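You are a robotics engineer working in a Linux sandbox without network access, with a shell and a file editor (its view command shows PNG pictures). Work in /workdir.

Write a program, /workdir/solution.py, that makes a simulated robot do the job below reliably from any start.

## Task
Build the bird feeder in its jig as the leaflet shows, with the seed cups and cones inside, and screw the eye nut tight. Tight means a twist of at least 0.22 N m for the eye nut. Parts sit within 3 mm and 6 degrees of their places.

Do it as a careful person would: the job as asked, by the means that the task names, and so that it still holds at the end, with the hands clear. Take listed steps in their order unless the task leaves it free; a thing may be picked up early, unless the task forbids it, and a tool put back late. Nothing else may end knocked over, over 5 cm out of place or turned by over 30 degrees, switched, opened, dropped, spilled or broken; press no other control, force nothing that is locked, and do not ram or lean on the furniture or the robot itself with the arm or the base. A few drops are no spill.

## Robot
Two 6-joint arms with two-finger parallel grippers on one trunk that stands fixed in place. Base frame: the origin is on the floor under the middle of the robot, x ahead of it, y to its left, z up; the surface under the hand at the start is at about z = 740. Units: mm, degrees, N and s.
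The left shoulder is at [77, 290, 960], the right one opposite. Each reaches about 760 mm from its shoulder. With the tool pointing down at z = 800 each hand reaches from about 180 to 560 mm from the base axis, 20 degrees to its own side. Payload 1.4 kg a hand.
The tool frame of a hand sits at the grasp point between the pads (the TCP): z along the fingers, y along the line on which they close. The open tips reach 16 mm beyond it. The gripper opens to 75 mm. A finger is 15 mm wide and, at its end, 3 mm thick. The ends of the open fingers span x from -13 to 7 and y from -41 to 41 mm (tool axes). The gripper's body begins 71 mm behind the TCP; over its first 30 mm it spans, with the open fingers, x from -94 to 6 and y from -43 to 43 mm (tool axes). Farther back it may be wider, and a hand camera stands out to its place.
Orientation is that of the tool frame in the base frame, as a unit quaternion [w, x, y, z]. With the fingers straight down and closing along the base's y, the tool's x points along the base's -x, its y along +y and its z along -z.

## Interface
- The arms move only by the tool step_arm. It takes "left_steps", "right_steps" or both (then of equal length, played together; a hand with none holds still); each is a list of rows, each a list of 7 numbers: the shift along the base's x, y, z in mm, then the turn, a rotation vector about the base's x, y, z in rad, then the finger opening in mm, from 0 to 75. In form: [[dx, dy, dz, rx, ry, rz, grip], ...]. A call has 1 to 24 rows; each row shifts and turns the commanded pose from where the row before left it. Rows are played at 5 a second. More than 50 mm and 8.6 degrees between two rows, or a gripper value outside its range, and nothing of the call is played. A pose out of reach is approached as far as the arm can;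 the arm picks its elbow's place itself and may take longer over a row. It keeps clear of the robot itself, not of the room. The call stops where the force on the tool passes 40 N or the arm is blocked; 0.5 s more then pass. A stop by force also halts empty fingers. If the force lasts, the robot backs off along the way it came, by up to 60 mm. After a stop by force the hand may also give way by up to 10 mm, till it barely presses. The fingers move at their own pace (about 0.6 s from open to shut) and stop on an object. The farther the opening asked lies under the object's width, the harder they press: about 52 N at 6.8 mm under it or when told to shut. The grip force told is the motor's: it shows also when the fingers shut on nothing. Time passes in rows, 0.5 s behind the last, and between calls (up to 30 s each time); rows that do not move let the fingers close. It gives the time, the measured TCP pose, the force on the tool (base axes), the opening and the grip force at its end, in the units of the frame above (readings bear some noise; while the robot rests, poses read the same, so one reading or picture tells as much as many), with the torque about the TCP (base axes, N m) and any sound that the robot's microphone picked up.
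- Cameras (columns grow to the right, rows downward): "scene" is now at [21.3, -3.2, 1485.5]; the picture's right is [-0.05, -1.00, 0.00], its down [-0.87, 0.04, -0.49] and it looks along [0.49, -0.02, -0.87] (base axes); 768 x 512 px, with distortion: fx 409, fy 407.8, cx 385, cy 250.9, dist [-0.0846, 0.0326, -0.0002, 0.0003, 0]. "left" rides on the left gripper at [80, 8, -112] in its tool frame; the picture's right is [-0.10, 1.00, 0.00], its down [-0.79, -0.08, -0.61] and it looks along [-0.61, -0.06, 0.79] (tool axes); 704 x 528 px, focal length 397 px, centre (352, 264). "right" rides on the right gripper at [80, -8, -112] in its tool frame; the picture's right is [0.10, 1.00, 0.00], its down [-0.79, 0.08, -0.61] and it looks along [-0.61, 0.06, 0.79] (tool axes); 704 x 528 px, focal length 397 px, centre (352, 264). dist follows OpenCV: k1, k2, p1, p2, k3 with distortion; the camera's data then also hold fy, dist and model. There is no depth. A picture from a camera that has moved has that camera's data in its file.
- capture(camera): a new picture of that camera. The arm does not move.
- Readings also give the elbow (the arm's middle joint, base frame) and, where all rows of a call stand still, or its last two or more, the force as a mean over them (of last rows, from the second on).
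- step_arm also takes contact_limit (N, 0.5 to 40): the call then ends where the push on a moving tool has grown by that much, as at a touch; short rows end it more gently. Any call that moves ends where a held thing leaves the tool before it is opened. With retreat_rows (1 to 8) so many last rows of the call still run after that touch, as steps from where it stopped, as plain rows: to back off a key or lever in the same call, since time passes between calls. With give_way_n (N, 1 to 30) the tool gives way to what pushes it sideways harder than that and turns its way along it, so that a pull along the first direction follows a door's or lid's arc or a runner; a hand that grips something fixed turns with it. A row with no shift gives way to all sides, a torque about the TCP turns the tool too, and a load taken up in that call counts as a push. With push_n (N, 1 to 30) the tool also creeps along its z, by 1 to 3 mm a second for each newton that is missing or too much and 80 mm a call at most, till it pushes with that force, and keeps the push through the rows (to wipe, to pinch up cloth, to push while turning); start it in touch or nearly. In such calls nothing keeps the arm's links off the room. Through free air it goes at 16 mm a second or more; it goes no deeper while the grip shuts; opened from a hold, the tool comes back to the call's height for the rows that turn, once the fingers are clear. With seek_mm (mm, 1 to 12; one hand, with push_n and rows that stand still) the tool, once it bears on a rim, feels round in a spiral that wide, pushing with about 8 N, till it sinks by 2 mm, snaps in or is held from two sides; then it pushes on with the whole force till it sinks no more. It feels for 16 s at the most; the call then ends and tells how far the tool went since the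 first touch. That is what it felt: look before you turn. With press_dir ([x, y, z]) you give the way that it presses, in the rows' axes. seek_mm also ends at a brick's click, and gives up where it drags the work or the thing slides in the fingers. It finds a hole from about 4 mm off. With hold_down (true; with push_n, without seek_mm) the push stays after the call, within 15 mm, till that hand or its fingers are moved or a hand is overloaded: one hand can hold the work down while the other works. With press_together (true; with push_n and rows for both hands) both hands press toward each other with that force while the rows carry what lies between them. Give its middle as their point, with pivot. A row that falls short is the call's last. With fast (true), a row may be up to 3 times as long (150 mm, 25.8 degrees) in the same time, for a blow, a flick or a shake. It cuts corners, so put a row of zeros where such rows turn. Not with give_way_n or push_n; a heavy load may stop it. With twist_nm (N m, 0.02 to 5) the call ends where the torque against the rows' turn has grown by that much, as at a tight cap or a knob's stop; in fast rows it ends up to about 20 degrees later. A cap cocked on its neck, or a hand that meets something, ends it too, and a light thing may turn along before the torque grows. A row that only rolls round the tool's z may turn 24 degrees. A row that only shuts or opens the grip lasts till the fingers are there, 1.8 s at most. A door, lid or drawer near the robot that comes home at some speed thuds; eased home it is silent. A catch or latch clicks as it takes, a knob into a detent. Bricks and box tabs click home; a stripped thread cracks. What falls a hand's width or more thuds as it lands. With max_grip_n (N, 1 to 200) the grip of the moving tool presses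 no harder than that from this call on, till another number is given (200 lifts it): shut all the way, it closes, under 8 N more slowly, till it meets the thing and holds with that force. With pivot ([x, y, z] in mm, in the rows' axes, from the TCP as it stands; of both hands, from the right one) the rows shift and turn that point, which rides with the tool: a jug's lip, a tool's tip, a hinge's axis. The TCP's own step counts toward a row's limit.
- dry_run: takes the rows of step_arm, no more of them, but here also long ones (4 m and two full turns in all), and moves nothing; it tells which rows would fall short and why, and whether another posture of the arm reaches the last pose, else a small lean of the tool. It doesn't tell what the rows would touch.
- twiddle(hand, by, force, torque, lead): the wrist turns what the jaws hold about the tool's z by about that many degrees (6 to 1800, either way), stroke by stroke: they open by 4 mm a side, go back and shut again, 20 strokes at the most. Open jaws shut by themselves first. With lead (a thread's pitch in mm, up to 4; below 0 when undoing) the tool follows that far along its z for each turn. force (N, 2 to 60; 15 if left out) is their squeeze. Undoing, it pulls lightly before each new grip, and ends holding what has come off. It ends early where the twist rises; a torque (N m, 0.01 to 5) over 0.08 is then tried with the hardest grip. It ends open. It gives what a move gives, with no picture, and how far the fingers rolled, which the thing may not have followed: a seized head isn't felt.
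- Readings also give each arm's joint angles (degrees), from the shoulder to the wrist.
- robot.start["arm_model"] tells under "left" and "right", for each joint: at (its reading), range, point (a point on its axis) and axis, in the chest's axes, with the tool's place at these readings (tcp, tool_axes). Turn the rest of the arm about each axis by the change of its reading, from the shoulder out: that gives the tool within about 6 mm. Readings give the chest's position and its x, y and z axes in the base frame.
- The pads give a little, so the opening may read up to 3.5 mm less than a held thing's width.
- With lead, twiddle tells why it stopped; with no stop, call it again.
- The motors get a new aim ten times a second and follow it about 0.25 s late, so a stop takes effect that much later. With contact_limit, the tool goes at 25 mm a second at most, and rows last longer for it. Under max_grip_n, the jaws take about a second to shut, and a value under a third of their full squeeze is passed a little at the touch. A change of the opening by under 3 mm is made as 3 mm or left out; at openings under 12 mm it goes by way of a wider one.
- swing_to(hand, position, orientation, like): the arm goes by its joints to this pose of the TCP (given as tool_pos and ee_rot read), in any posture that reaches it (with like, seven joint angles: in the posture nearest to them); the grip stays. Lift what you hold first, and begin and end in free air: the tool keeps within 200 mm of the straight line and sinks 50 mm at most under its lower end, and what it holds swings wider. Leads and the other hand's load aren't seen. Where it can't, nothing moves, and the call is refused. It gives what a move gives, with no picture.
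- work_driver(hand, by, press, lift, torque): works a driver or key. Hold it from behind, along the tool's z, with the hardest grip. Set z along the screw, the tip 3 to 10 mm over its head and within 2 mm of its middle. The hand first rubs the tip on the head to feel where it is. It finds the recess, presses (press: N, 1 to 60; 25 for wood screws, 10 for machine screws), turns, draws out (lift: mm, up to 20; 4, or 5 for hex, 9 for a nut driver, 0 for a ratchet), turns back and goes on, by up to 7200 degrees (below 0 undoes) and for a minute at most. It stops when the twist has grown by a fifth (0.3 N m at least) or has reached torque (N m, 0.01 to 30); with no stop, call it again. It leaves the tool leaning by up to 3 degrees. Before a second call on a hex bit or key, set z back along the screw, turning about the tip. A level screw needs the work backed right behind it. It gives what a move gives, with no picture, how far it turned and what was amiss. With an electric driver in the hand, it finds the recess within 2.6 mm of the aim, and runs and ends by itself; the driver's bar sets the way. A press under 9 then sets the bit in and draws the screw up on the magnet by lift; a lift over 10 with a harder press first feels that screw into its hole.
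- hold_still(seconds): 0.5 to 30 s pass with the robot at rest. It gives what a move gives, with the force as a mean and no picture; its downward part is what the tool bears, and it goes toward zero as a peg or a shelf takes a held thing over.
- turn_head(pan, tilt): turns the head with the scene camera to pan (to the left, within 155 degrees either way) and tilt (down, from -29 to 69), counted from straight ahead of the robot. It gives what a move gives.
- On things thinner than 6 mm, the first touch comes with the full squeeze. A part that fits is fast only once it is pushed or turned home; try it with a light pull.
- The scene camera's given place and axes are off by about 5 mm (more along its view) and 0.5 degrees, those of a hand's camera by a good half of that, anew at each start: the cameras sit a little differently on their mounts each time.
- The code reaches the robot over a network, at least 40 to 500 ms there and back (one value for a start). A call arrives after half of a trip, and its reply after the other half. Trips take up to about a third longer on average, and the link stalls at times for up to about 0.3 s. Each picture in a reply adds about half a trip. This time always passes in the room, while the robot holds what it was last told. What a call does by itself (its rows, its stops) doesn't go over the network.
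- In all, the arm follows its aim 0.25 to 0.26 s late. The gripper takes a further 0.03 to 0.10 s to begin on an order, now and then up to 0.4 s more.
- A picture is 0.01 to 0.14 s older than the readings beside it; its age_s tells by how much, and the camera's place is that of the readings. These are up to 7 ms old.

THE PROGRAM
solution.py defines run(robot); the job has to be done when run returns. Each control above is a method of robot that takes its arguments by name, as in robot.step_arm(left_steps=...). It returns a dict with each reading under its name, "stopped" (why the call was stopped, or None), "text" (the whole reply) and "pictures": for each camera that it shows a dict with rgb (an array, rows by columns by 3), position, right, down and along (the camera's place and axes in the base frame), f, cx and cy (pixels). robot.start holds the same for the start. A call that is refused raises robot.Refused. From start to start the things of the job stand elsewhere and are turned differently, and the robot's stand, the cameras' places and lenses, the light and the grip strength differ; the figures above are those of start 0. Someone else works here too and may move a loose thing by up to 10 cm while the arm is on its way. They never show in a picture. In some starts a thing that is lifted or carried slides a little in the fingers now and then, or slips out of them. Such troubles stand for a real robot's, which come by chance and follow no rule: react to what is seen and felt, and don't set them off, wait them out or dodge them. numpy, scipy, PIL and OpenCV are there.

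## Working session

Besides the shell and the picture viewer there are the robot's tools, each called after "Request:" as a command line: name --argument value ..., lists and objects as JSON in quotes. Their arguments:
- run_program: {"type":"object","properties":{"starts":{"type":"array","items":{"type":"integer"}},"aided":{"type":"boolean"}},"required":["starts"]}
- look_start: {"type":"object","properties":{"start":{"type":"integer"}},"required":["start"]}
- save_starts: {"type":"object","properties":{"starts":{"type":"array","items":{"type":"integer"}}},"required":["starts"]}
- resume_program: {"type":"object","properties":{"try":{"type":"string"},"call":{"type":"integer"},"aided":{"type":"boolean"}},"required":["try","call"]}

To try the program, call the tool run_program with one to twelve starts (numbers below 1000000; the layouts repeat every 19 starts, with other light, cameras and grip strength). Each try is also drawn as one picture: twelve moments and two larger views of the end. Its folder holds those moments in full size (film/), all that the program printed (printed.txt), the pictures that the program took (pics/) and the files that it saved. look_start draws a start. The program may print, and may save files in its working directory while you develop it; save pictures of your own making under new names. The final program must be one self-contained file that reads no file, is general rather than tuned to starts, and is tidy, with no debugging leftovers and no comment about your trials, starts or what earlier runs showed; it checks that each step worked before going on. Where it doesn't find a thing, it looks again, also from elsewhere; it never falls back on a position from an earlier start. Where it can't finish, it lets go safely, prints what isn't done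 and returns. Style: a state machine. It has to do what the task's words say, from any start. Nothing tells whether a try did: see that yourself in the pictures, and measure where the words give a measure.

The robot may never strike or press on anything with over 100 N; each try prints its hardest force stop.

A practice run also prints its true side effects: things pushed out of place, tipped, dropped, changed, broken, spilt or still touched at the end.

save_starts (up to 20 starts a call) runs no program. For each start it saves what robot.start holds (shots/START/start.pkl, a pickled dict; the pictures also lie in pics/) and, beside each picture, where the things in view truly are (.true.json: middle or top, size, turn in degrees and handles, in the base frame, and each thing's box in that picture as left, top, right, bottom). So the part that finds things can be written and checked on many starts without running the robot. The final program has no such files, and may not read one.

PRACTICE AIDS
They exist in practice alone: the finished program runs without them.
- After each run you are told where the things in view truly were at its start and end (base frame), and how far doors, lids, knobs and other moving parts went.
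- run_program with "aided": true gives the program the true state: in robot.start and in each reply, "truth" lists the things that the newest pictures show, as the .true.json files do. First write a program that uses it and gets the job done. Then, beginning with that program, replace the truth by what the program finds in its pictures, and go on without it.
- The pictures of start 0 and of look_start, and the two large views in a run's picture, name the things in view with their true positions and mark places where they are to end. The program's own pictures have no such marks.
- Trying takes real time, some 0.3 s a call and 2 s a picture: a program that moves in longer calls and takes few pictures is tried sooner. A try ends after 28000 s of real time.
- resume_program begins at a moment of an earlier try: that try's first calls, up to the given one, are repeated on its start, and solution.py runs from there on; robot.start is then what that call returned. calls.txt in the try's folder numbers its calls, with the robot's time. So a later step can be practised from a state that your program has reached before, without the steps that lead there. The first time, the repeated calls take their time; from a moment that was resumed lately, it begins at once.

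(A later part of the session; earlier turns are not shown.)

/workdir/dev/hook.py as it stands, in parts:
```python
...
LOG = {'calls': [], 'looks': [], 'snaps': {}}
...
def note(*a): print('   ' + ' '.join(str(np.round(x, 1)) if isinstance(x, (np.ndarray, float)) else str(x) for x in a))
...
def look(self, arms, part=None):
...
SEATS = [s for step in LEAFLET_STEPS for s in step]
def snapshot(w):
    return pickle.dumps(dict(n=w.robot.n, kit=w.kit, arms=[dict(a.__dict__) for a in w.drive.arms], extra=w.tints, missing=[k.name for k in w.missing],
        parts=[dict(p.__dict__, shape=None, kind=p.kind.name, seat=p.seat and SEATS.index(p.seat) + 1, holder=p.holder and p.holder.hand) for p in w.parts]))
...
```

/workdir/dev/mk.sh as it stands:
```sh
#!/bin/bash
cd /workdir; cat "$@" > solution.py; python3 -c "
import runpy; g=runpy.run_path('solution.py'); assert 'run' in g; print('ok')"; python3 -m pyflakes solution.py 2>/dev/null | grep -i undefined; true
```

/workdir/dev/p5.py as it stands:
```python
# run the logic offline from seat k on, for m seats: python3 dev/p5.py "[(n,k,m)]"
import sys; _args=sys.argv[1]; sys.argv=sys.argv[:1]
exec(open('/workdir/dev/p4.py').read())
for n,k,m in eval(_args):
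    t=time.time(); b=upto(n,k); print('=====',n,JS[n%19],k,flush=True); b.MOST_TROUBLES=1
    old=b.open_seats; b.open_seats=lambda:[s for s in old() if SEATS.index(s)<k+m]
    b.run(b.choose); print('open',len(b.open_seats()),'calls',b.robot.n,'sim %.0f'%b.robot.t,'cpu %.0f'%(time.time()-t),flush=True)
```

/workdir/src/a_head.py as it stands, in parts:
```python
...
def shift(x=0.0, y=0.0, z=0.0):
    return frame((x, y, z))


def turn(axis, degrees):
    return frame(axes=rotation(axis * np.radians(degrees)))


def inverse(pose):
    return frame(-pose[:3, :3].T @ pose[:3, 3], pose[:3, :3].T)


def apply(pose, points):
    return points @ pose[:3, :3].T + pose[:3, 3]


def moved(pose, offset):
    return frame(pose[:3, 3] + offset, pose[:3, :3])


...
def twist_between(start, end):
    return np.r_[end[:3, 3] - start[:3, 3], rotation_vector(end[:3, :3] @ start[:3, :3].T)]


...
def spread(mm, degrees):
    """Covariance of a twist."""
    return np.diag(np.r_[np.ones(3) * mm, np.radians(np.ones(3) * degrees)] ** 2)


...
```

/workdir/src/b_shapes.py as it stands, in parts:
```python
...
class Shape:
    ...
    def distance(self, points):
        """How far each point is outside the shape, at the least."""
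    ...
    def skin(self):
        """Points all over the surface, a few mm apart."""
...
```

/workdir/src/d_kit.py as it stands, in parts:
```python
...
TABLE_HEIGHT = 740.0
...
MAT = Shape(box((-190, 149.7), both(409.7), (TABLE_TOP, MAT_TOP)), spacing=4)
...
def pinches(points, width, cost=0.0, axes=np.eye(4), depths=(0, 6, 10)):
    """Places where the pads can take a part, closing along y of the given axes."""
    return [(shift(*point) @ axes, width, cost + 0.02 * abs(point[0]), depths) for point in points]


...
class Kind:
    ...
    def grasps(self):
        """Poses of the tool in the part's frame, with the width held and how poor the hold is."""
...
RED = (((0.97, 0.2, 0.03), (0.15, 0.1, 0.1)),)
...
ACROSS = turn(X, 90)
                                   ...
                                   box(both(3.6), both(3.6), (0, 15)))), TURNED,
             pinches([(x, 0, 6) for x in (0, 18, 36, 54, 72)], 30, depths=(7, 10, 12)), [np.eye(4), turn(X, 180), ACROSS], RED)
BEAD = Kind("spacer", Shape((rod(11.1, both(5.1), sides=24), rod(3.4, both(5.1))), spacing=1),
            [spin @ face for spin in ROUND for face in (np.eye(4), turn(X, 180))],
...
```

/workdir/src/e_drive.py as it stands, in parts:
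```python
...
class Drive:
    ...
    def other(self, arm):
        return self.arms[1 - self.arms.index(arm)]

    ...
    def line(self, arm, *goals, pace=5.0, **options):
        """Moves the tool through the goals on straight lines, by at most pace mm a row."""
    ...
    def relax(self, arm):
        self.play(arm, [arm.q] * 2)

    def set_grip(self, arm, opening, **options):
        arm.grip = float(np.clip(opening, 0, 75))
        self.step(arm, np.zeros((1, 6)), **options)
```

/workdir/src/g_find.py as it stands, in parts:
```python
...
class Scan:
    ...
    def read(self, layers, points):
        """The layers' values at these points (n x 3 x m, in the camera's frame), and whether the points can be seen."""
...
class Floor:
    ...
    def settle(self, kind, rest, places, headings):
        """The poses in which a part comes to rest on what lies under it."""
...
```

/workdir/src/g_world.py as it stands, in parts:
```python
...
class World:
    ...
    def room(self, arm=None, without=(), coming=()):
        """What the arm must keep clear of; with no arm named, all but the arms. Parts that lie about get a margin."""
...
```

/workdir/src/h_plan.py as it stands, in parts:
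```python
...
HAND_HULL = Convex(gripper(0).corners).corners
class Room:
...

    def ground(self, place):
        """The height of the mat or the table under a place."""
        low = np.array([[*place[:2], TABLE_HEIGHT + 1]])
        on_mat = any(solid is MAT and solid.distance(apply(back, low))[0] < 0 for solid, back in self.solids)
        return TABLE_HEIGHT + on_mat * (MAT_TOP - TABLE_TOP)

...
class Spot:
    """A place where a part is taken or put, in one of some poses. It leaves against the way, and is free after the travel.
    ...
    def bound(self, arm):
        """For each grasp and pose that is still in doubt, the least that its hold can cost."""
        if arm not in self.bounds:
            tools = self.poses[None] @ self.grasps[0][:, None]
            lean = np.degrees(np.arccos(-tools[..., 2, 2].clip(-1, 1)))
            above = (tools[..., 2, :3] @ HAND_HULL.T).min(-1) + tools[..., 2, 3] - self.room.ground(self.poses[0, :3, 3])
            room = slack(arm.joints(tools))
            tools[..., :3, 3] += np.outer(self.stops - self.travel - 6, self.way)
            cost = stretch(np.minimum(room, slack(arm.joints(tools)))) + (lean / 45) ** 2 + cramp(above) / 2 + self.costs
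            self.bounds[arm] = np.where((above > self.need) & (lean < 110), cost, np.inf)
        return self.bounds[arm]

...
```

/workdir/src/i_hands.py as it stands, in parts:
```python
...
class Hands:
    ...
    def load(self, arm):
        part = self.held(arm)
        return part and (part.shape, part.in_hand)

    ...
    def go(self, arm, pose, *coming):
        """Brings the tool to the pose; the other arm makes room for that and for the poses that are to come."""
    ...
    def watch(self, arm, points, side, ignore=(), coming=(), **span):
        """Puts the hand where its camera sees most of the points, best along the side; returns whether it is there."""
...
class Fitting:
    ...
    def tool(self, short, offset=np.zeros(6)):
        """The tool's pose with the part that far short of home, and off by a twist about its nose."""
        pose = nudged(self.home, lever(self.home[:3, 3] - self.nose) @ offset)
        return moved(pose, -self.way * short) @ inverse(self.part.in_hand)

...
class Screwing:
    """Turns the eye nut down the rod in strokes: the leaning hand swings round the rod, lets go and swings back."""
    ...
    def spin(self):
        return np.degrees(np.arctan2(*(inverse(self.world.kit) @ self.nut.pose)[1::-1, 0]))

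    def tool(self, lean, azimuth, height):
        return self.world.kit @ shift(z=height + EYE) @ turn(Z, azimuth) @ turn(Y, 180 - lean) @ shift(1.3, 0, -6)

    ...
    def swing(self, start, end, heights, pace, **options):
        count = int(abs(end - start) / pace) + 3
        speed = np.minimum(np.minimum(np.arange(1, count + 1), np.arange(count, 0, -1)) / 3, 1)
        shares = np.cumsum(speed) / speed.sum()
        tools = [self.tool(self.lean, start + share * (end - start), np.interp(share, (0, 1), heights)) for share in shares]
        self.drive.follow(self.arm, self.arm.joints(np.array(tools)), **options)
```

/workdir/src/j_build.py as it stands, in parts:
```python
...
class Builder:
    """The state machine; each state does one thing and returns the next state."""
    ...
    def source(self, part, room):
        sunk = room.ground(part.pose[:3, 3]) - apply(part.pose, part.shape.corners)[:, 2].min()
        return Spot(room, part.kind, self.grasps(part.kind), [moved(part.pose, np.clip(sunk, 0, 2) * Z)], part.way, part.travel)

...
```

```bash
cd /workdir; export OMP_NUM_THREADS=1; python3 - <<'E'
import re
def sub(f,a,b):
    s=open(f).read(); assert s.count(a)==1,(f,a,s.count(a)); open(f,'w').write(s.replace(a,b))
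sub('src/d_kit.py','''pinches([(x, 0, 6) for x in (0, 18, 36, 54, 72)], 30, depths=(7, 10, 12)), [np.eye(4), turn(X, 180), ACROSS], RED)''',
'''pinches([(x, 0, 6) for x in (0, 18, 36, 54, 72)], 30, depths=(7, 10, 12))
             + pinches([(x, 0, 7.5) for x in (0, 25, 50)], 30, 1, depths=(14,)), [np.eye(4), turn(X, 180), ACROSS], RED)''')
sub('src/h_plan.py','''    def ground(self, place):
        """The height of the mat or the table under a place."""
        low = np.array([[*place[:2], TABLE_HEIGHT + 1]])
        on_mat = any(solid is MAT and solid.distance(apply(back, low))[0] < 0 for solid, back in self.solids)''',
'''    def ground(self, points):
        """The height of the mat if it lies under all the points, else that of the table."""
        low = points * (1, 1, 0) + (TABLE_HEIGHT + 1) * Z
        on_mat = any(solid is MAT and solid.distance(apply(back, low)).max() < 0 for solid, back in self.solids)''')
sub('src/h_plan.py','''            above = (tools[..., 2, :3] @ HAND_HULL.T).min(-1) + tools[..., 2, 3] - self.room.ground(self.poses[0, :3, 3])''',
'''            ground = self.room.ground(apply(self.poses[0], self.kind.shape.corners))
            above = (tools[..., 2, :3] @ HAND_HULL.T).min(-1) + tools[..., 2, 3] - ground''')
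sub('src/j_build.py','''        sunk = room.ground(part.pose[:3, 3]) - apply(part.pose, part.shape.corners)[:, 2].min()
        return Spot(room, part.kind, self.grasps(part.kind), [moved(part.pose, np.clip(sunk, 0, 2) * Z)], part.way, part.travel)''',
'''        corners = apply(part.pose, part.shape.corners)
        pose = moved(part.pose, np.clip(room.ground(corners) - corners[:, 2].min(), 0, 2) * Z)
        return Spot(room, part.kind, self.grasps(part.kind), [pose], part.way, max(part.travel, 6))''')
E
cat shots/15/pics/*scene.true.json | python3 -c "
import json,sys
d=json.load(sys.stdin)
for t in (d if isinstance(d,list) else d['things'] if 'things' in d else d.values()):
    if 'board' in str(t): print(t)"
timeout 550 python3 dev/p5.py "[(11,17,1),(14,17,1),(18,17,1),(15,17,1),(0,17,1),(6,17,1),(9,17,1)]" 2>&1 | cut -c1-220
```

```text
{'name': 'ridge board', 'centre': [535.0, 307.0, 764.0], 'size': [200.0, 30.0, 15.0], 'yaw': 0.0, 'tilt': 0, 'foot_top_z': [756.0, 771.0], 'box': [241, 203, 267, 273]}
===== 11 (445, -25) 17
   == take ridge board [-106  445  -34] for 17 call 4 cost 6.8 left g [ 4.5 -0.  20.8] z [ 0.3  0.2 -0.9] [-0.  -0.3 -0.9] stop 0 sl 16  1s
   -- fit ridge board [-105  446   -1] for 17 call 11 cost 3.4 left g [ 4.5 -0.  20.8] z [ 0.3  0.2 -0.9] [-0.  -0.3 -0.9] stop 0 sl 16  0s
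A ridge board is in.
open 0 calls 22 sim 54 cpu 2
===== 14 (495, -125) 17
   == take ridge board [-187  368  -33] for 17 call 4 cost 9.5 right g [29.5 -0.  20.8] z [ 0.2  0.3 -0.9] [ 0.   0.3 -0.9] stop 0 sl 16  0s
   -- fit ridge board [-187  368    1] for 17 call 12 cost 3.3 right g [-29.5  -0.   20.8] z [ 0.2  0.3 -0.9] [ 0.   0.3 -0.9] stop 0 sl 16  0s
A ridge board is in.
open 0 calls 24 sim 57 cpu 2
===== 18 (445, 75) 17
   == take ridge board [ 32 451 -34] for 17 call 4 cost 9.3 left g [-4.5  0.  20.8] z [ 0.2 -0.4 -0.9] [-0.  -0.3 -0.9] stop 0 sl 24  0s
   -- fit ridge board [ 32 451   1] for 17 call 11 cost 2.1 left g [-4.5 -0.3 21.7] z [ 0.2 -0.4 -0.9] [ 0.  -0.3 -0.9] stop 0 sl 24  0s
A ridge board is in.
open 0 calls 22 sim 53 cpu 2
===== 15 (495, -75) 17
Trouble: no way was found to take a ridge board.
Trouble: no way was found to take a ridge board.
open 1 calls 6 sim 10 cpu 11
   FAKE: out of reach [24.51  8.71 83.66 86.56 89.65 23.58]
   FAKE: out of reach [20.38  8.58 84.18 86.22 90.2  19.49]
===== 0 (445, -75) 17
   == take ridge board [ -6 464 -27] for 17 call 4 cost 7.1 left g [31.7 -0.  19.8] z [ 0.4  0.4 -0.8] [-0.  -0.5 -0.9] stop 0 sl 29  1s
   -- fit ridge board [ -6 464   6] for 17 call 11 cost 2.9 left g [31.7 -0.  19.8] z [ 0.4  0.4 -0.8] [-0.  -0.5 -0.9] stop 0 sl 29  0s
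A ridge board is in.
open 0 calls 23 sim 57 cpu 1
===== 6 (445, 75) 17
   == take ridge board [ 12 453 -29] for 17 call 4 cost 5.9 left g [ 4.5 -0.  20.8] z [ 0.4  0.1 -0.9] [-0.  -0.3 -0.9] stop 0 sl 24  1s
   -- fit ridge board [ 13 453   5] for 17 call 11 cost 2.2 left g [ 4.5  0.  20.8] z [ 0.4  0.1 -0.9] [ 0.  -0.3 -0.9] stop 0 sl 24  0s
A ridge board is in.
open 0 calls 23 sim 54 cpu 2
===== 9 (445, -25) 17
   == take ridge board [ 30 448 -30] for 17 call 4 cost 6.8 left g [40.2  0.  17.2] z [ 0.4 -0.1 -0.9] [-0.  -0.3 -0.9] stop 8 sl 19  1s
   -- fit ridge board [ 30 448   3] for 17 call 11 cost 3.8 left g [40.4  0.6 19.1] z [ 0.4 -0.1 -0.9] [ 0.  -0.3 -0.9] stop 0 sl 21  0s
A ridge board is in.
open 0 calls 23 sim 53 cpu 2
```

```bash
cd /workdir; export OMP_NUM_THREADS=1; cat > dev/x10.py <<'E'
def nutinfo(w, nut, tag):
    rel = inverse(w.kit) @ nut.pose
    note(tag, 'xyz', rel[:3, 3], 'spin', float(np.degrees(np.arctan2(*rel[1::-1, 0]))), 'tilt', rel[:2, 2] * 57.3, 'sup %.2f' % w.support, 'call', w.robot.n)
def strokes(b, nut, count, squeeze=15, pace=5):
    w, d, h = b.world, b.drive, b.hands
    s = Screwing(h, nut); arm = s.arm; other = d.other(arm)
    note('plan', arm.hand, s.lean, s.first, s.last)
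    start = s.first + 8 - (s.first + 8 - s.spin()) % 90
    goal = s.tool(s.lean, start, s.height())
    h.go(arm, goal @ shift(z=-45), goal)
    d.set_grip(arm, s.OPENING)
    eyes = [arm, other] if h.watch(other, apply(nut.pose, nut.shape.skin[::5]), X, [nut], [s.tool(s.lean, a, s.height()) for a in (s.first, (s.first + s.last) / 2, s.last)]) else [arm]
    nut.cov = spread(1, 3); w.look(eyes, nut); nutinfo(w, nut, 'before')
    d.line(arm, s.tool(s.lean, start, s.height()))
    for k in range(count):
        nut.cov = spread(0.7, (2, 2, 6)); w.look(eyes, nut); nutinfo(w, nut, 'stroke %d' % k)
        LOG['snaps'][w.robot.n] = snapshot(w)
        height = s.height()
        start2 = start + (s.spin() - start + 45) % 90 - 45
        d.settle(arm, s.tool(s.lean, start2, height), 2)
        d.set_grip(arm, 0, max_grip_n=squeeze)
        note('shut', arm.width, 'F', arm.force, 'M', arm.moment * 100)
        before = arm.pose
        try: s.swing(start2, s.last, (height, height - 0.7), pace, twist_nm=0.4)
        except Trouble as t: note('TROUBLE', t)
        turned = np.degrees(twist_between(before, arm.pose)[5])
        note('turned', float(turned), 'of', float(s.last - start2), 'w', arm.width, 'F', arm.force, 'M', arm.moment * 100, 'off', twist_between(s.tool(s.lean, s.last, height), arm.pose) * [1, 1, 1, 57.3, 57.3, 57.3])
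        d.relax(arm)
        nut.pose = w.kit @ shift(z=height) @ turn(Z, s.spin() + turned)
        d.set_grip(arm, s.OPENING)
        start = s.first + 8 - (s.first + 8 - s.spin()) % 90
        s.swing(start2 + turned, start, (height, height), 8)
def main(robot):
    b = Builder(robot); w = b.world
    b.open_seats = lambda: [SEATS[19]]
    state = b.wake
    while state.__name__ != 'check':
        try: state = state()
        except Trouble as t:
            print('Trouble', t); b.troubles += 1; state = b.recover
            if b.troubles > 2: return
    nut = b.part
    w.look(b.fitting.eyes, nut); nutinfo(w, nut, 'released')
    LOG['snaps'][w.robot.n] = snapshot(w)
    strokes(b, nut, 16)
E
dev/mk.sh src/*.py dev/hook.py dev/x10.py
```

```text
ok
```

Request:
run_program --starts '[60,61]'

```text
start 60: the program ran to its end; ended at 467 s after 208 calls; force stops 0; side effects: none; picture: runs/021_start60/film.png
truly, at the start (base frame, mm): feeder gable middle [485.0, -175.0, 811.0], turned 0.0 degrees; feeder gable middle [485.0, -225.0, 811.0], turned 0.0 degrees; side rail middle [485.0, -280.0, 771.0], turned 0.0 degrees; side rail middle [485.0, -330.0, 771.0], turned 0.0 degrees; ridge beam middle [465.0, -425.0, 760.0], turned 162.0 degrees; roof slat middle [485.0, 117.0, 759.0], turned 0.0 degrees; roof slat middle [485.0, 177.0, 759.0], turned 0.0 degrees; roof slat middle [485.0, 237.0, 759.0], turned 0.0 degrees; roof slat middle [485.0, 297.0, 759.0], turned 0.0 degrees; ridge board middle [518.0, 428.0, 753.0], turned 89.0 degrees; perch middle [317.0, 117.0, 761.0], turned -90.0 degrees; perch middle [317.0, 159.0, 761.0], turned -90.0 degrees; perch middle [317.0, 201.0, 761.0], turned -90.0 degrees; perch middle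 [317.0, 243.0, 761.0], turned -90.0 degrees; seed cup middle [444.0, 458.0, 760.0], turned 61.0 degrees; seeded cone middle [354.0, -159.0, 775.0], turned 61.0 degrees
truly, at the end (base frame, mm): feeder gable middle [485.0, -175.0, 811.0], turned 0.0 degrees; feeder gable middle [485.0, -225.0, 811.0], turned 0.0 degrees; side rail middle [485.0, -280.0, 771.0], turned 0.0 degrees; side rail middle [485.0, -330.0, 771.0], turned 0.0 degrees; roof slat middle [485.0, 117.0, 759.0], turned 0.0 degrees; roof slat middle [485.0, 177.0, 759.0], turned 0.0 degrees; roof slat middle [485.0, 237.0, 759.0], turned 0.0 degrees; roof slat middle [485.0, 297.0, 759.0], turned 0.0 degrees; ridge board middle [518.0, 428.0, 753.0], turned 89.0 degrees; perch middle [318.0, 117.0, 761.0], turned -90.0 degrees; perch middle [318.0, 159.0, 761.0], turned -90.0 degrees; perch middle [318.0, 201.0, 761.0], turned -90.0 degrees; perch middle [318.0, 243.0, 761.0], turned -90.0 degrees; seed cup middle [444.0, 458.0, 760.0], turned 61.0 degrees; seeded cone middle [354.0, -159.0, 775.0], turned 61.0 degrees; seed cup middle [300.0, 25.0, 768.0], turned -12.0 degrees
.   0.5] s0.79
   stroke 8 xyz [  0.   -0.2 140.4] spin 80.6 tilt [-0.   0.5] sup 0.79 call 146
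   shut 6.2 F [-3.5 -1.7 -0.2] M [  1. -11.   1.]
   turned -90.2 of -90.6 w 6.2 F [2.  1.5 5.7] M [-11.   5.   7.] off [ 0.7 -1.6  1.3 -0.3 -0.7  0.3]
      look r#153 d1.4/0.3 l#154 d1.3/0.1 | [-0.1  0.  -0.3 -0.3  0.2 -0.4] s0.72
   stroke 9 xyz [ -0.1   0.  140.1] spin -10.0 tilt [0.2 0.3] sup 0.72 call 154
   shut 31.6 F [-2.9 -0.9 -0.1] M [ 4. -2.  1.]
   turned -89.9 of -90.0 w 31.2 F [1.3 1.  5.3] M [-1.  4.  3.] off [-0.4 -1.   0.5 -0.1 -0.2  0.2]
      look r#161 d1.7/0.4 l#162 d1.0/0.1 | [-0.  -0.1 -0.2 -0.1 -0.   1. ] s0.78
   stroke 10 xyz [ -0.   -0.1 139.9] spin -98.9 tilt [-0.   0.1] sup 0.78 call 162
   shut 6.2 F [0.  0.5 1.1] M [-4. -9. -3.]
   turned -90.7 of -91.1 w 6.2 F [-2.3 -2.2  0.5] M [-11. -17.   7.] off [ 0.9 -1.3  0.4 -0.3 -0.5  0.4]
      look r#169 d1.4/0.3 l#170 d1.1/0.1 | [-0.1  0.  -0.3 -0.1 -0.1  0.4] s0.71
   stroke 11 xyz [ -0.1   0.  139.6] spin 170.8 tilt [-0.1  0.1] sup 0.71 call 170
   shut 31.2 F [-4.  -1.3 -0.4] M [ 5. -5.  2.]
   turned -90.4 of -90.8 w 31.2 F [-2.1 -3.2  1.2] M [-5. -2.  6.] off [ 0.2 -1.3  0.8 -0.1 -0.5  0.4]
      look r#177 d1.4/0.3 l#178 d0.8/0.1 | [-0.  -0.1 -0.3 -0.2 -0.1  0.4] s0.75
   stroke 12 xyz [ -0.   -0.1 139.3] spin 80.8 tilt [-0.1  0.2] sup 0.75 call 178
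   shut 6.2 F [-1.2  0.2 -0.1] M [ -3. -12.  -2.]
   turned -90.5 of -90.8 w 6.2 F [-2.9 -2.5 -0.3] M [ -4. -17.   4.] off [ 0.5 -1.2  0.6 -0.4 -0.3  0.3]
      look r#185 d1.4/0.3 l#186 d0.9/0.1 | [-0.1  0.1 -0.2 -0.2 -0.2  0.1] s0.72
   stroke 13 xyz [ -0.1   0.1 139.1] spin -9.6 tilt [-0.2  0.2] sup 0.72 call 186
   shut 31.2 F [-2.3 -0.6 -0.2] M [ 3.  1. -3.]
   turned -90.0 of -90.4 w 31.2 F [-1.8 -1.7 -0.4] M [-9. -1.  8.] off [ 0.9 -1.3  0.3 -0.5 -0.2  0.4]
      look r#193 d1.0/0.3 l#194 d1.0/0.2 | [-0.1 -0.1 -0.3 -0.2  0.  -1. ] s0.77
   stroke 14 xyz [ -0.1  -0.1 138.8] spin -100.6 tilt [0.  0.2] sup 0.77 call 194
   shut 6.2 F [0.7 0.9 4. ] M [-1. -6. -6.]
   turned -89.5 of -89.4 w 6.2 F [-1.8 -2.8  0.5] M [ -4. -18.   6.] off [ 2.5 -1.4  2.  -0.6 -0.8  0.2]
      look r#201 d1.2/0.2 l#202 d1.0/0.1 | [-0.   0.  -0.2 -0.1 -0.2  1.1] s0.71
   stroke 15 xyz [ -0.    0.  138.6] spin 171.0 tilt [-0.2  0.1] sup 0.71 call 202
   shut 30.8 F [-3.6 -2.7  0. ] M [ 7. -5.  0.]
   turned -90.8 of -91.0 w 30.4 F [-1.9 -3.9  0.2] M [ 2. -2.  8.] off [ 2.  -1.4  0.5 -0.7 -0.6  0.2]
wall 645 {'step_arm': 554, 'capture': 70} cpu 22 MB 499

start 61: the program ran to its end; ended at 117 s after 61 calls; force stops 0; side effects: none; picture: runs/021_start61/film.png
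truly, at the start (base frame, mm): feeder gable middle [535.0, -275.0, 811.0], turned 0.0 degrees; feeder gable middle [535.0, -325.0, 811.0], turned 0.0 degrees; side rail middle [535.0, -380.0, 771.0], turned 0.0 degrees; side rail middle [535.0, -430.0, 771.0], turned 0.0 degrees; ridge beam middle [535.0, -483.0, 770.0], turned 0.0 degrees; roof slat middle [535.0, 17.0, 759.0], turned 0.0 degrees; roof slat middle [535.0, 77.0, 759.0], turned 0.0 degrees; roof slat middle [535.0, 137.0, 759.0], turned 0.0 degrees; roof slat middle [535.0, 197.0, 759.0], turned 0.0 degrees; ridge board middle [595.0, 278.0, 758.0], turned 12.0 degrees; perch middle [367.0, 17.0, 761.0], turned -90.0 degrees; perch middle [367.0, 59.0, 761.0], turned -90.0 degrees; perch middle [367.0, 101.0, 761.0], turned -90.0 degrees; perch middle [367.0, 143.0, 761.0], turned -90.0 degrees; seed cup middle [321.0, 359.0, 760.0], turned -157.0 degrees; seeded cone middle [320.0, -228.0, 775.0], turned -35.0 degrees
truly, at the end (base frame, mm): feeder gable middle [535.0, -275.0, 811.0], turned 0.0 degrees; feeder gable middle [535.0, -325.0, 811.0], turned 0.0 degrees; side rail middle [535.0, -380.0, 771.0], turned 0.0 degrees; side rail middle [535.0, -430.0, 771.0], turned 0.0 degrees; ridge beam middle [535.0, -483.0, 770.0], turned 0.0 degrees; roof slat middle [535.0, 17.0, 759.0], turned 0.0 degrees; roof slat middle [535.0, 77.0, 759.0], turned 0.0 degrees; roof slat middle [535.0, 137.0, 759.0], turned 0.0 degrees; roof slat middle [535.0, 197.0, 759.0], turned 0.0 degrees; ridge board middle [595.0, 278.0, 758.0], turned 12.0 degrees; perch middle [368.0, 17.0, 761.0], turned -90.0 degrees; perch middle [368.0, 59.0, 761.0], turned -90.0 degrees; perch middle [368.0, 101.0, 761.0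], turned -90.0 degrees; perch middle [368.0, 143.0, 761.0], turned -90.0 degrees; seed cup middle [321.0, 359.0, 760.0], turned -157.0 degrees; seeded cone middle [320.0, -228.0, 775.0], turned -35.0 degrees
      look l#18 d7.7/2.4
      look l#20 d1.6/0.4
      look r#22 d10.0/3.9
      look r#24 d0.8/0.1
   survey [('cone', 4.2, -131, -8, -30, 1), ('board', 4.2, 97, 401, -24, 5), ('pacer', 4.1, 31, -441, -33, 0), ('d cup', 3.4, -149, 309, -30, 1), (' beam', 3.3, 40, -358, -8, 1), ('cone', 2.7, -175, -102, -30, 0), ('e nut', 2.4, -142, -310, -16, 105), ('d cup', 1.7, -174, 485, -40, 1)] missing [] 9s
   == take eye nut [-142 -310  -16] for 19 call 24 cost 7.1 right g [ 0.   9.4 12.8] z [-0.  -0.7 -0.7] [-0.   0.9 -0.5] stop 0 sl 23  0s
      look r#27 d1.9/0.2 | [-0.2 -2.6 -0.9 -0.2 -6.  -2.7] s0.76
      look r#29 d1.6/0.6 | [-0.1  1.   0.6  0.4  0.3  0.2] s0.67
   shut [-0.7 -0.5  0.  -0.1 -0.  -0. ] 19.8 21 [-0.3  0.  -0.8]
      look r#34 d1.0/0.1 | [ 0.1  1.3 -0.6  0.3 -0.9  0.7] s0.64
   -- fit eye nut [-140 -311   15] for 19 call 34 cost 2.2 right g [-0.1  8.1 12.1] z [ 0.  -0.7 -0.7] [-0.   0.9 -0.5] stop 0 sl 23  0s
   [35] stopped: stopped in row 12 (right hand): the held thing left the tool; the commanded pose is now the measured one
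Trouble stopped in row 12 (right hand): the held thing left the tool; the commanded pose is now the measured one
      look l#42 d0.5/0.2
      look l#44 d1.2/0.3
      look r#46 d0.9/0.1
      look r#48 d0.7/0.1
   survey [('cone', 4.2, -131, -8, -30, 1), ('board', 4.2, 97, 401, -24, 5), ('pacer', 4.1, 31, -441, -33, 0), ('d cup', 3.4, -149, 309, -30, 1), (' beam', 3.3, 40, -358, -8, 1), ('cone', 2.7, -175, -102, -30, 0), ('d cup', 1.7, -174, 485, -40, 1), ('e nut', 2.0, -51, -175, -16, 103)] missing [] 3s
Trouble no way was found to take a eye nut
      look l#55 d0.7/0.4
      look l#57 d1.2/0.3
      look r#59 d0.2/0.2
      look r#61 d0.5/0.1
   survey [('cone', 4.2, -131, -8, -30, 1), ('board', 4.2, 97, 401, -24, 5), ('pacer', 4.1, 31, -441, -33, 0), ('d cup', 3.4, -149, 309, -30, 1), (' beam', 3.3, 40, -358, -8, 1), ('cone', 2.7, -175, -102, -30, 0), ('d cup', 1.7, -174, 485, -40, 1), ('e nut', 2.0, -51, -175, -16, 103)] missing [] 0s
Trouble no way was found to take a eye nut
wall 114 {'step_arm': 57, 'capture': 32} cpu 26 MB 491
```

```bash
cd /workdir; head -80 runs/021_start60/printed.txt | cut -c1-220
```

```text
      look l#17 d10.0/3.1
      look l#19 d1.9/0.4
      look r#21 d3.6/1.6
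      look r#23 d0.8/0.2
   survey [('board', 5.6, 73, 453, -33, 3), (' beam', 5.0, 21, -402, -19, 6), ('d cup', 4.0, 0, 483, -38, 3), ('cone', 3.3, -91, -133, -31, 1), ('cone', 3.1, -132, -51, -30, 0), ('d cup', 3.0, -144, 48, -31, 2), ('pacer'
   == take eye nut [-160 -385  -18] for 19 call 23 cost 7.4 right g [ 0.  11.   6.7] z [-0.2 -0.1 -1. ] [ 1.  -0.3 -0. ] stop 0 sl 12  0s
      look r#26 d2.3/0.8 | [ 2.4 -5.   1.5  1.1  1.4  4.3] s0.66
      look r#28 d0.6/0.1 | [-0.  -0.2  0.6  0.1  0.2  0.5] s0.66
   shut [-0.2  0.5  0.1  0.  -0.  -0.1] 19.9 21 [-1.2  0.1  0.2]
      look r#33 d0.8/0.2 | [ 0.8 -0.   1.  -1.3 -0.1  0.4] s0.71
   -- fit eye nut [-156 -392   16] for 19 call 33 cost 4.7 right g [-0.2 12.   5. ] z [-0.2 -0.1 -1. ] [ 1.  -0.2  0. ] stop 0 sl 13  0s
      look r#37 d3.9/1.3 l#38 d5.7/1.0 | [-0.8 -3.6  0.7 -0.9  0.6 -2. ] s0.59
      look r#40 d0.8/0.2 l#41 d0.1/0.1 | [ 0.9 -0.6  0.1 -0.5  0.1 -0.8] s0.64
   hover [  0.1   0.3 -12.2] tilt [-1.  -0.8  0.1] F [-0.3  1.   3.4]
   hover [-0.3 -1.3 -7.7] tilt [0.2 0.2 0.2] F [-0.1  1.8  0.7]
   hover [ 0.4 -0.  -7.9] tilt [-0.  -0.   0.1] F [ 0.1  1.1 -0.2]
   down  [-0.4 -0.4 -7. ] tilt [-0.2 -0.6  0.5] F [-3.2 -2.2  5.1]
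      look r#47 d2.4/0.4 l#48 d0.5/0.1 | [-1.  -0.6 -2.5  0.2  2.3 -0. ] s0.61
   hover [ 0.7 -0.9 -6.1] tilt [ 0.2  0.4 -0.4] F [-2.  -0.1  0.5]
   hover [ 0.1 -0.8 -7. ] tilt [ 0.3  0.3 -0.2] F [-0.8  0.4 -0.9]
   hover [ 0.1 -0.8 -7.3] tilt [ 0.3  0.3 -0.2] F [-0.7 -0.3 -1.3]
   down  [ 0.5 -0.3 -6. ] tilt [-0.1 -0.7 -0.3] F [-1.2 -1.2  2.2]
      look r#54 d1.0/0.3 l#55 d0.4/0.2 | [-1.  -1.3 -0.5  0.3  2.4 -2. ] s0.60
   hover [ 0.8 -1.5 -7.5] tilt [ 0.1  0.4 -0.9] F [-0.7  1.2 -3.5]
   hover [ 0.8 -0.8 -7.6] tilt [ 0.3  0.3 -1. ] F [-1.1 -1.4 -3.2]
   down  [ 1.  -1.1 -5.5] tilt [ 0.4  0.4 -0.2] F [-1.7 -0.9  8.3]
      look r#60 d1.3/0.2 l#61 d1.0/0.2 | [-1.   0.2 -0.7  0.3  1.9 -0.4] s0.57
   hover [-1.8 -0.1 -5.5] tilt [1.9 2.4 1.1] F [-5.4 -2.5 18.3]
   hover [-1.  -1.5 -1.3] tilt [3.1 2.7 0.4] F [-6.4 -2.8 24.2]
   hover [-0.6 -0.9  1.3] tilt [3.9 3.  0.1] F [-7.1 -3.5 24.6]
   down  [-0.  -2.3 15.2] tilt [7.2 4.3 0.1] F [-6.1 -4.6 28.6]
      look r#66 d3.1/0.9 l#67 d0.9/0.2 | [ -0.1   2.2  15.4   5.9  -3.9 -17.7] s0.66
   seen  [ 0.1 -0.2 -0.2] tilt [ 0.6  1.5 17.8] F [-6.1 -4.6 28.6]
      look r#71 d5.2/1.2 l#72 d1.4/0.1 | [ 0.2 -0.4 -1.5 -0.8 -1.6  0. ] s0.55
   released xyz [  0.3  -0.6 141.5] spin 57.2 tilt [-0.2  1.1] sup 0.55 call 72
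   plan right 25 80 -10
      look r#78 d6.1/1.1 l#79 d3.4/0.5 | [-0.3  0.4  0.4  1.4  0.   0.7] s0.76
   before xyz [  0.   -0.2 142. ] spin 57.9 tilt [-0.2 -0.3] sup 0.76 call 79
      look r#81 d2.3/0.4 l#82 d1.2/0.1 | [-0.2  0.   0.4  0.1 -0.3 -0.8] s0.82
   stroke 0 xyz [ -0.2  -0.1 142.4] spin 57.1 tilt [-0.5 -0.4] sup 0.82 call 82
   shut 20.3 F [0.9 1.5 3.8] M [-3.  0.  4.]
   turned -68.2 of -67.1 w 20.3 F [-1.6 -3.  -2.4] M [ 0. -1.  3.] off [-0.3 -0.5 -4.6  0.1 -0.2  2.2]
      look r#89 d2.5/1.1 l#90 d1.0/0.3 | [-0.   0.  -0.3 -0.5  0.3 -0.4] s0.74
   stroke 1 xyz [ -0.    0.  142.1] spin -11.5 tilt [0.3 0.5] sup 0.74 call 90
   shut 31.6 F [-1.  -0.5  0.7] M [-5. -4.  0.]
   turned -89.2 of -88.5 w 31.6 F [-1.8 -2.2  0.3] M [ 1. -2.  4.] off [ 0.4 -0.3 -1.4  0.1 -0.8  1.1]
      look r#97 d2.4/0.8 l#98 d0.7/0.2 | [ 0.  -0.2 -0.1 -0.1  0.   1.4] s0.78
   stroke 2 xyz [  0.   -0.2 142. ] spin -99.2 tilt [0.  0.1] sup 0.78 call 98
   shut 20.3 F [1.4 0.5 1.4] M [-3. -4. -2.]
   turned -91.0 of -90.8 w 6.2 F [-1.1 -2.2  0.6] M [-8. 15.  5.] off [-0.6 -0.5  1.5 -0.2 -0.7  0.6]
      look r#105 d2.1/0.6 l#106 d1.0/0.1 | [ 0.1 -0.  -0.3  0.1  0.1  1.2] s0.72
   stroke 3 xyz [  0.1  -0.  141.7] spin 170.9 tilt [ 0.1 -0.1] sup 0.72 call 106
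   shut 31.2 F [2.1 2.1 5.3] M [-4.  3.  1.]
   turned -91.1 of -90.9 w 31.2 F [-1.9 -0.6  0.6] M [-3. -6.  6.] off [ 0.2 -0.8  1.3 -0.1 -0.5  0.2]
      look r#113 d1.5/0.6 l#114 d0.8/0.2 | [ 0.  -0.2 -0.2 -0.2  0.2 -0.8] s0.77
   stroke 4 xyz [  0.   -0.2 141.5] spin 79.1 tilt [0.2 0.2] sup 0.77 call 114
   shut 6.2 F [1.9 0.6 3.5] M [-2. -3. -2.]
   turned -88.9 of -89.1 w 6.2 F [-0.3 -0.8  0.3] M [-22. -19.   6.] off [ 1.7 -1.7  2.7 -0.2 -0.9  0.5]
      look r#121 d1.4/0.5 l#122 d1.4/0.2 | [-0.  -0.  -0.3 -0.   0.1  0.8] s0.73
   stroke 5 xyz [ -0.   -0.  141.2] spin -9.0 tilt [0.1 0. ] sup 0.73 call 122
   shut 31.2 F [-3.7 -2.1  0.6] M [ 2. -8. -1.]
   turned -90.4 of -91.0 w 31.2 F [-1.6 -1.4  0.3] M [-5.  1.  3.] off [-0.8 -0.8  0.2  0.1 -0.1  0.5]
      look r#129 d1.7/0.5 l#130 d1.2/0.1 | [ 0.  -0.2 -0.3 -0.2  0.1  0.4] s0.76
   stroke 6 xyz [  0.   -0.2 140.9] spin -99.0 tilt [0.1 0.2] sup 0.76 call 130
   shut 6.2 F [-2.3 -1.3 -0.7] M [ 2. -8. -4.]
   turned -90.6 of -91.0 w 6.2 F [ 0.5 -0.4  3.2] M [-28.  13.   4.] off [ 0.3 -1.   0.8 -0.1 -0.6  0.5]
      look r#137 d1.2/0.4 l#138 d1.4/0.1 | [-0.  -0.  -0.3 -0.1  0.1 -0.2] s0.71
   stroke 7 xyz [ -0.   -0.  140.6] spin 170.2 tilt [0.1 0.1] sup 0.71 call 138
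   shut 31.2 F [-2.1 -1.1 -0.2] M [ 1.  0. -2.]
   turned -90.1 of -90.2 w 31.2 F [-2.7 -2.9 -0.1] M [ 5. -4. 10.] off [ 0.4 -1.  -0.6 -0.2 -0.1  0.3]
      look r#145 d1.2/0.4 l#146 d1.0/0.1 | [ 0.  -0.2 -0.2 -0.5 -0.   0.5] s0.79
   stroke 8 xyz [  0.   -0.2 140.4] spin 80.6 tilt [-0.   0.5] sup 0.79 call 146
   shut 6.2 F [-3.5 -1.7 -0.2] M [  1. -11.   1.]
   turned -90.2 of -90.6 w 6.2 F [2.  1.5 5.7] M [-11.   5.   7.] off [ 0.7 -1.6  1.3 -0.3 -0.7  0.3]
      look r#153 d1.4/0.3 l#154 d1.3/0.1 | [-0.1  0.  -0.3 -0.3  0.2 -0.4] s0.72
   stroke 9 xyz [ -0.1   0.  140.1] spin -10.0 tilt [0.2 0.3] sup 0.72 call 154
   shut 31.6 F [-2.9 -0.9 -0.1] M [ 4. -2.  1.]
   turned -89.9 of -90.0 w 31.2 F [1.3 1.  5.3] M [-1.  4.  3.] off [-0.4 -1.   0.5 -0.1 -0.2  0.2]
      look r#161 d1.7/0.4 l#162 d1.0/0.1 | [-0.  -0.1 -0.2 -0.1 -0.   1. ] s0.78
   stroke 10 xyz [ -0.   -0.1 139.9] spin -98.9 tilt [-0.   0.1] sup 0.78 call 162
```

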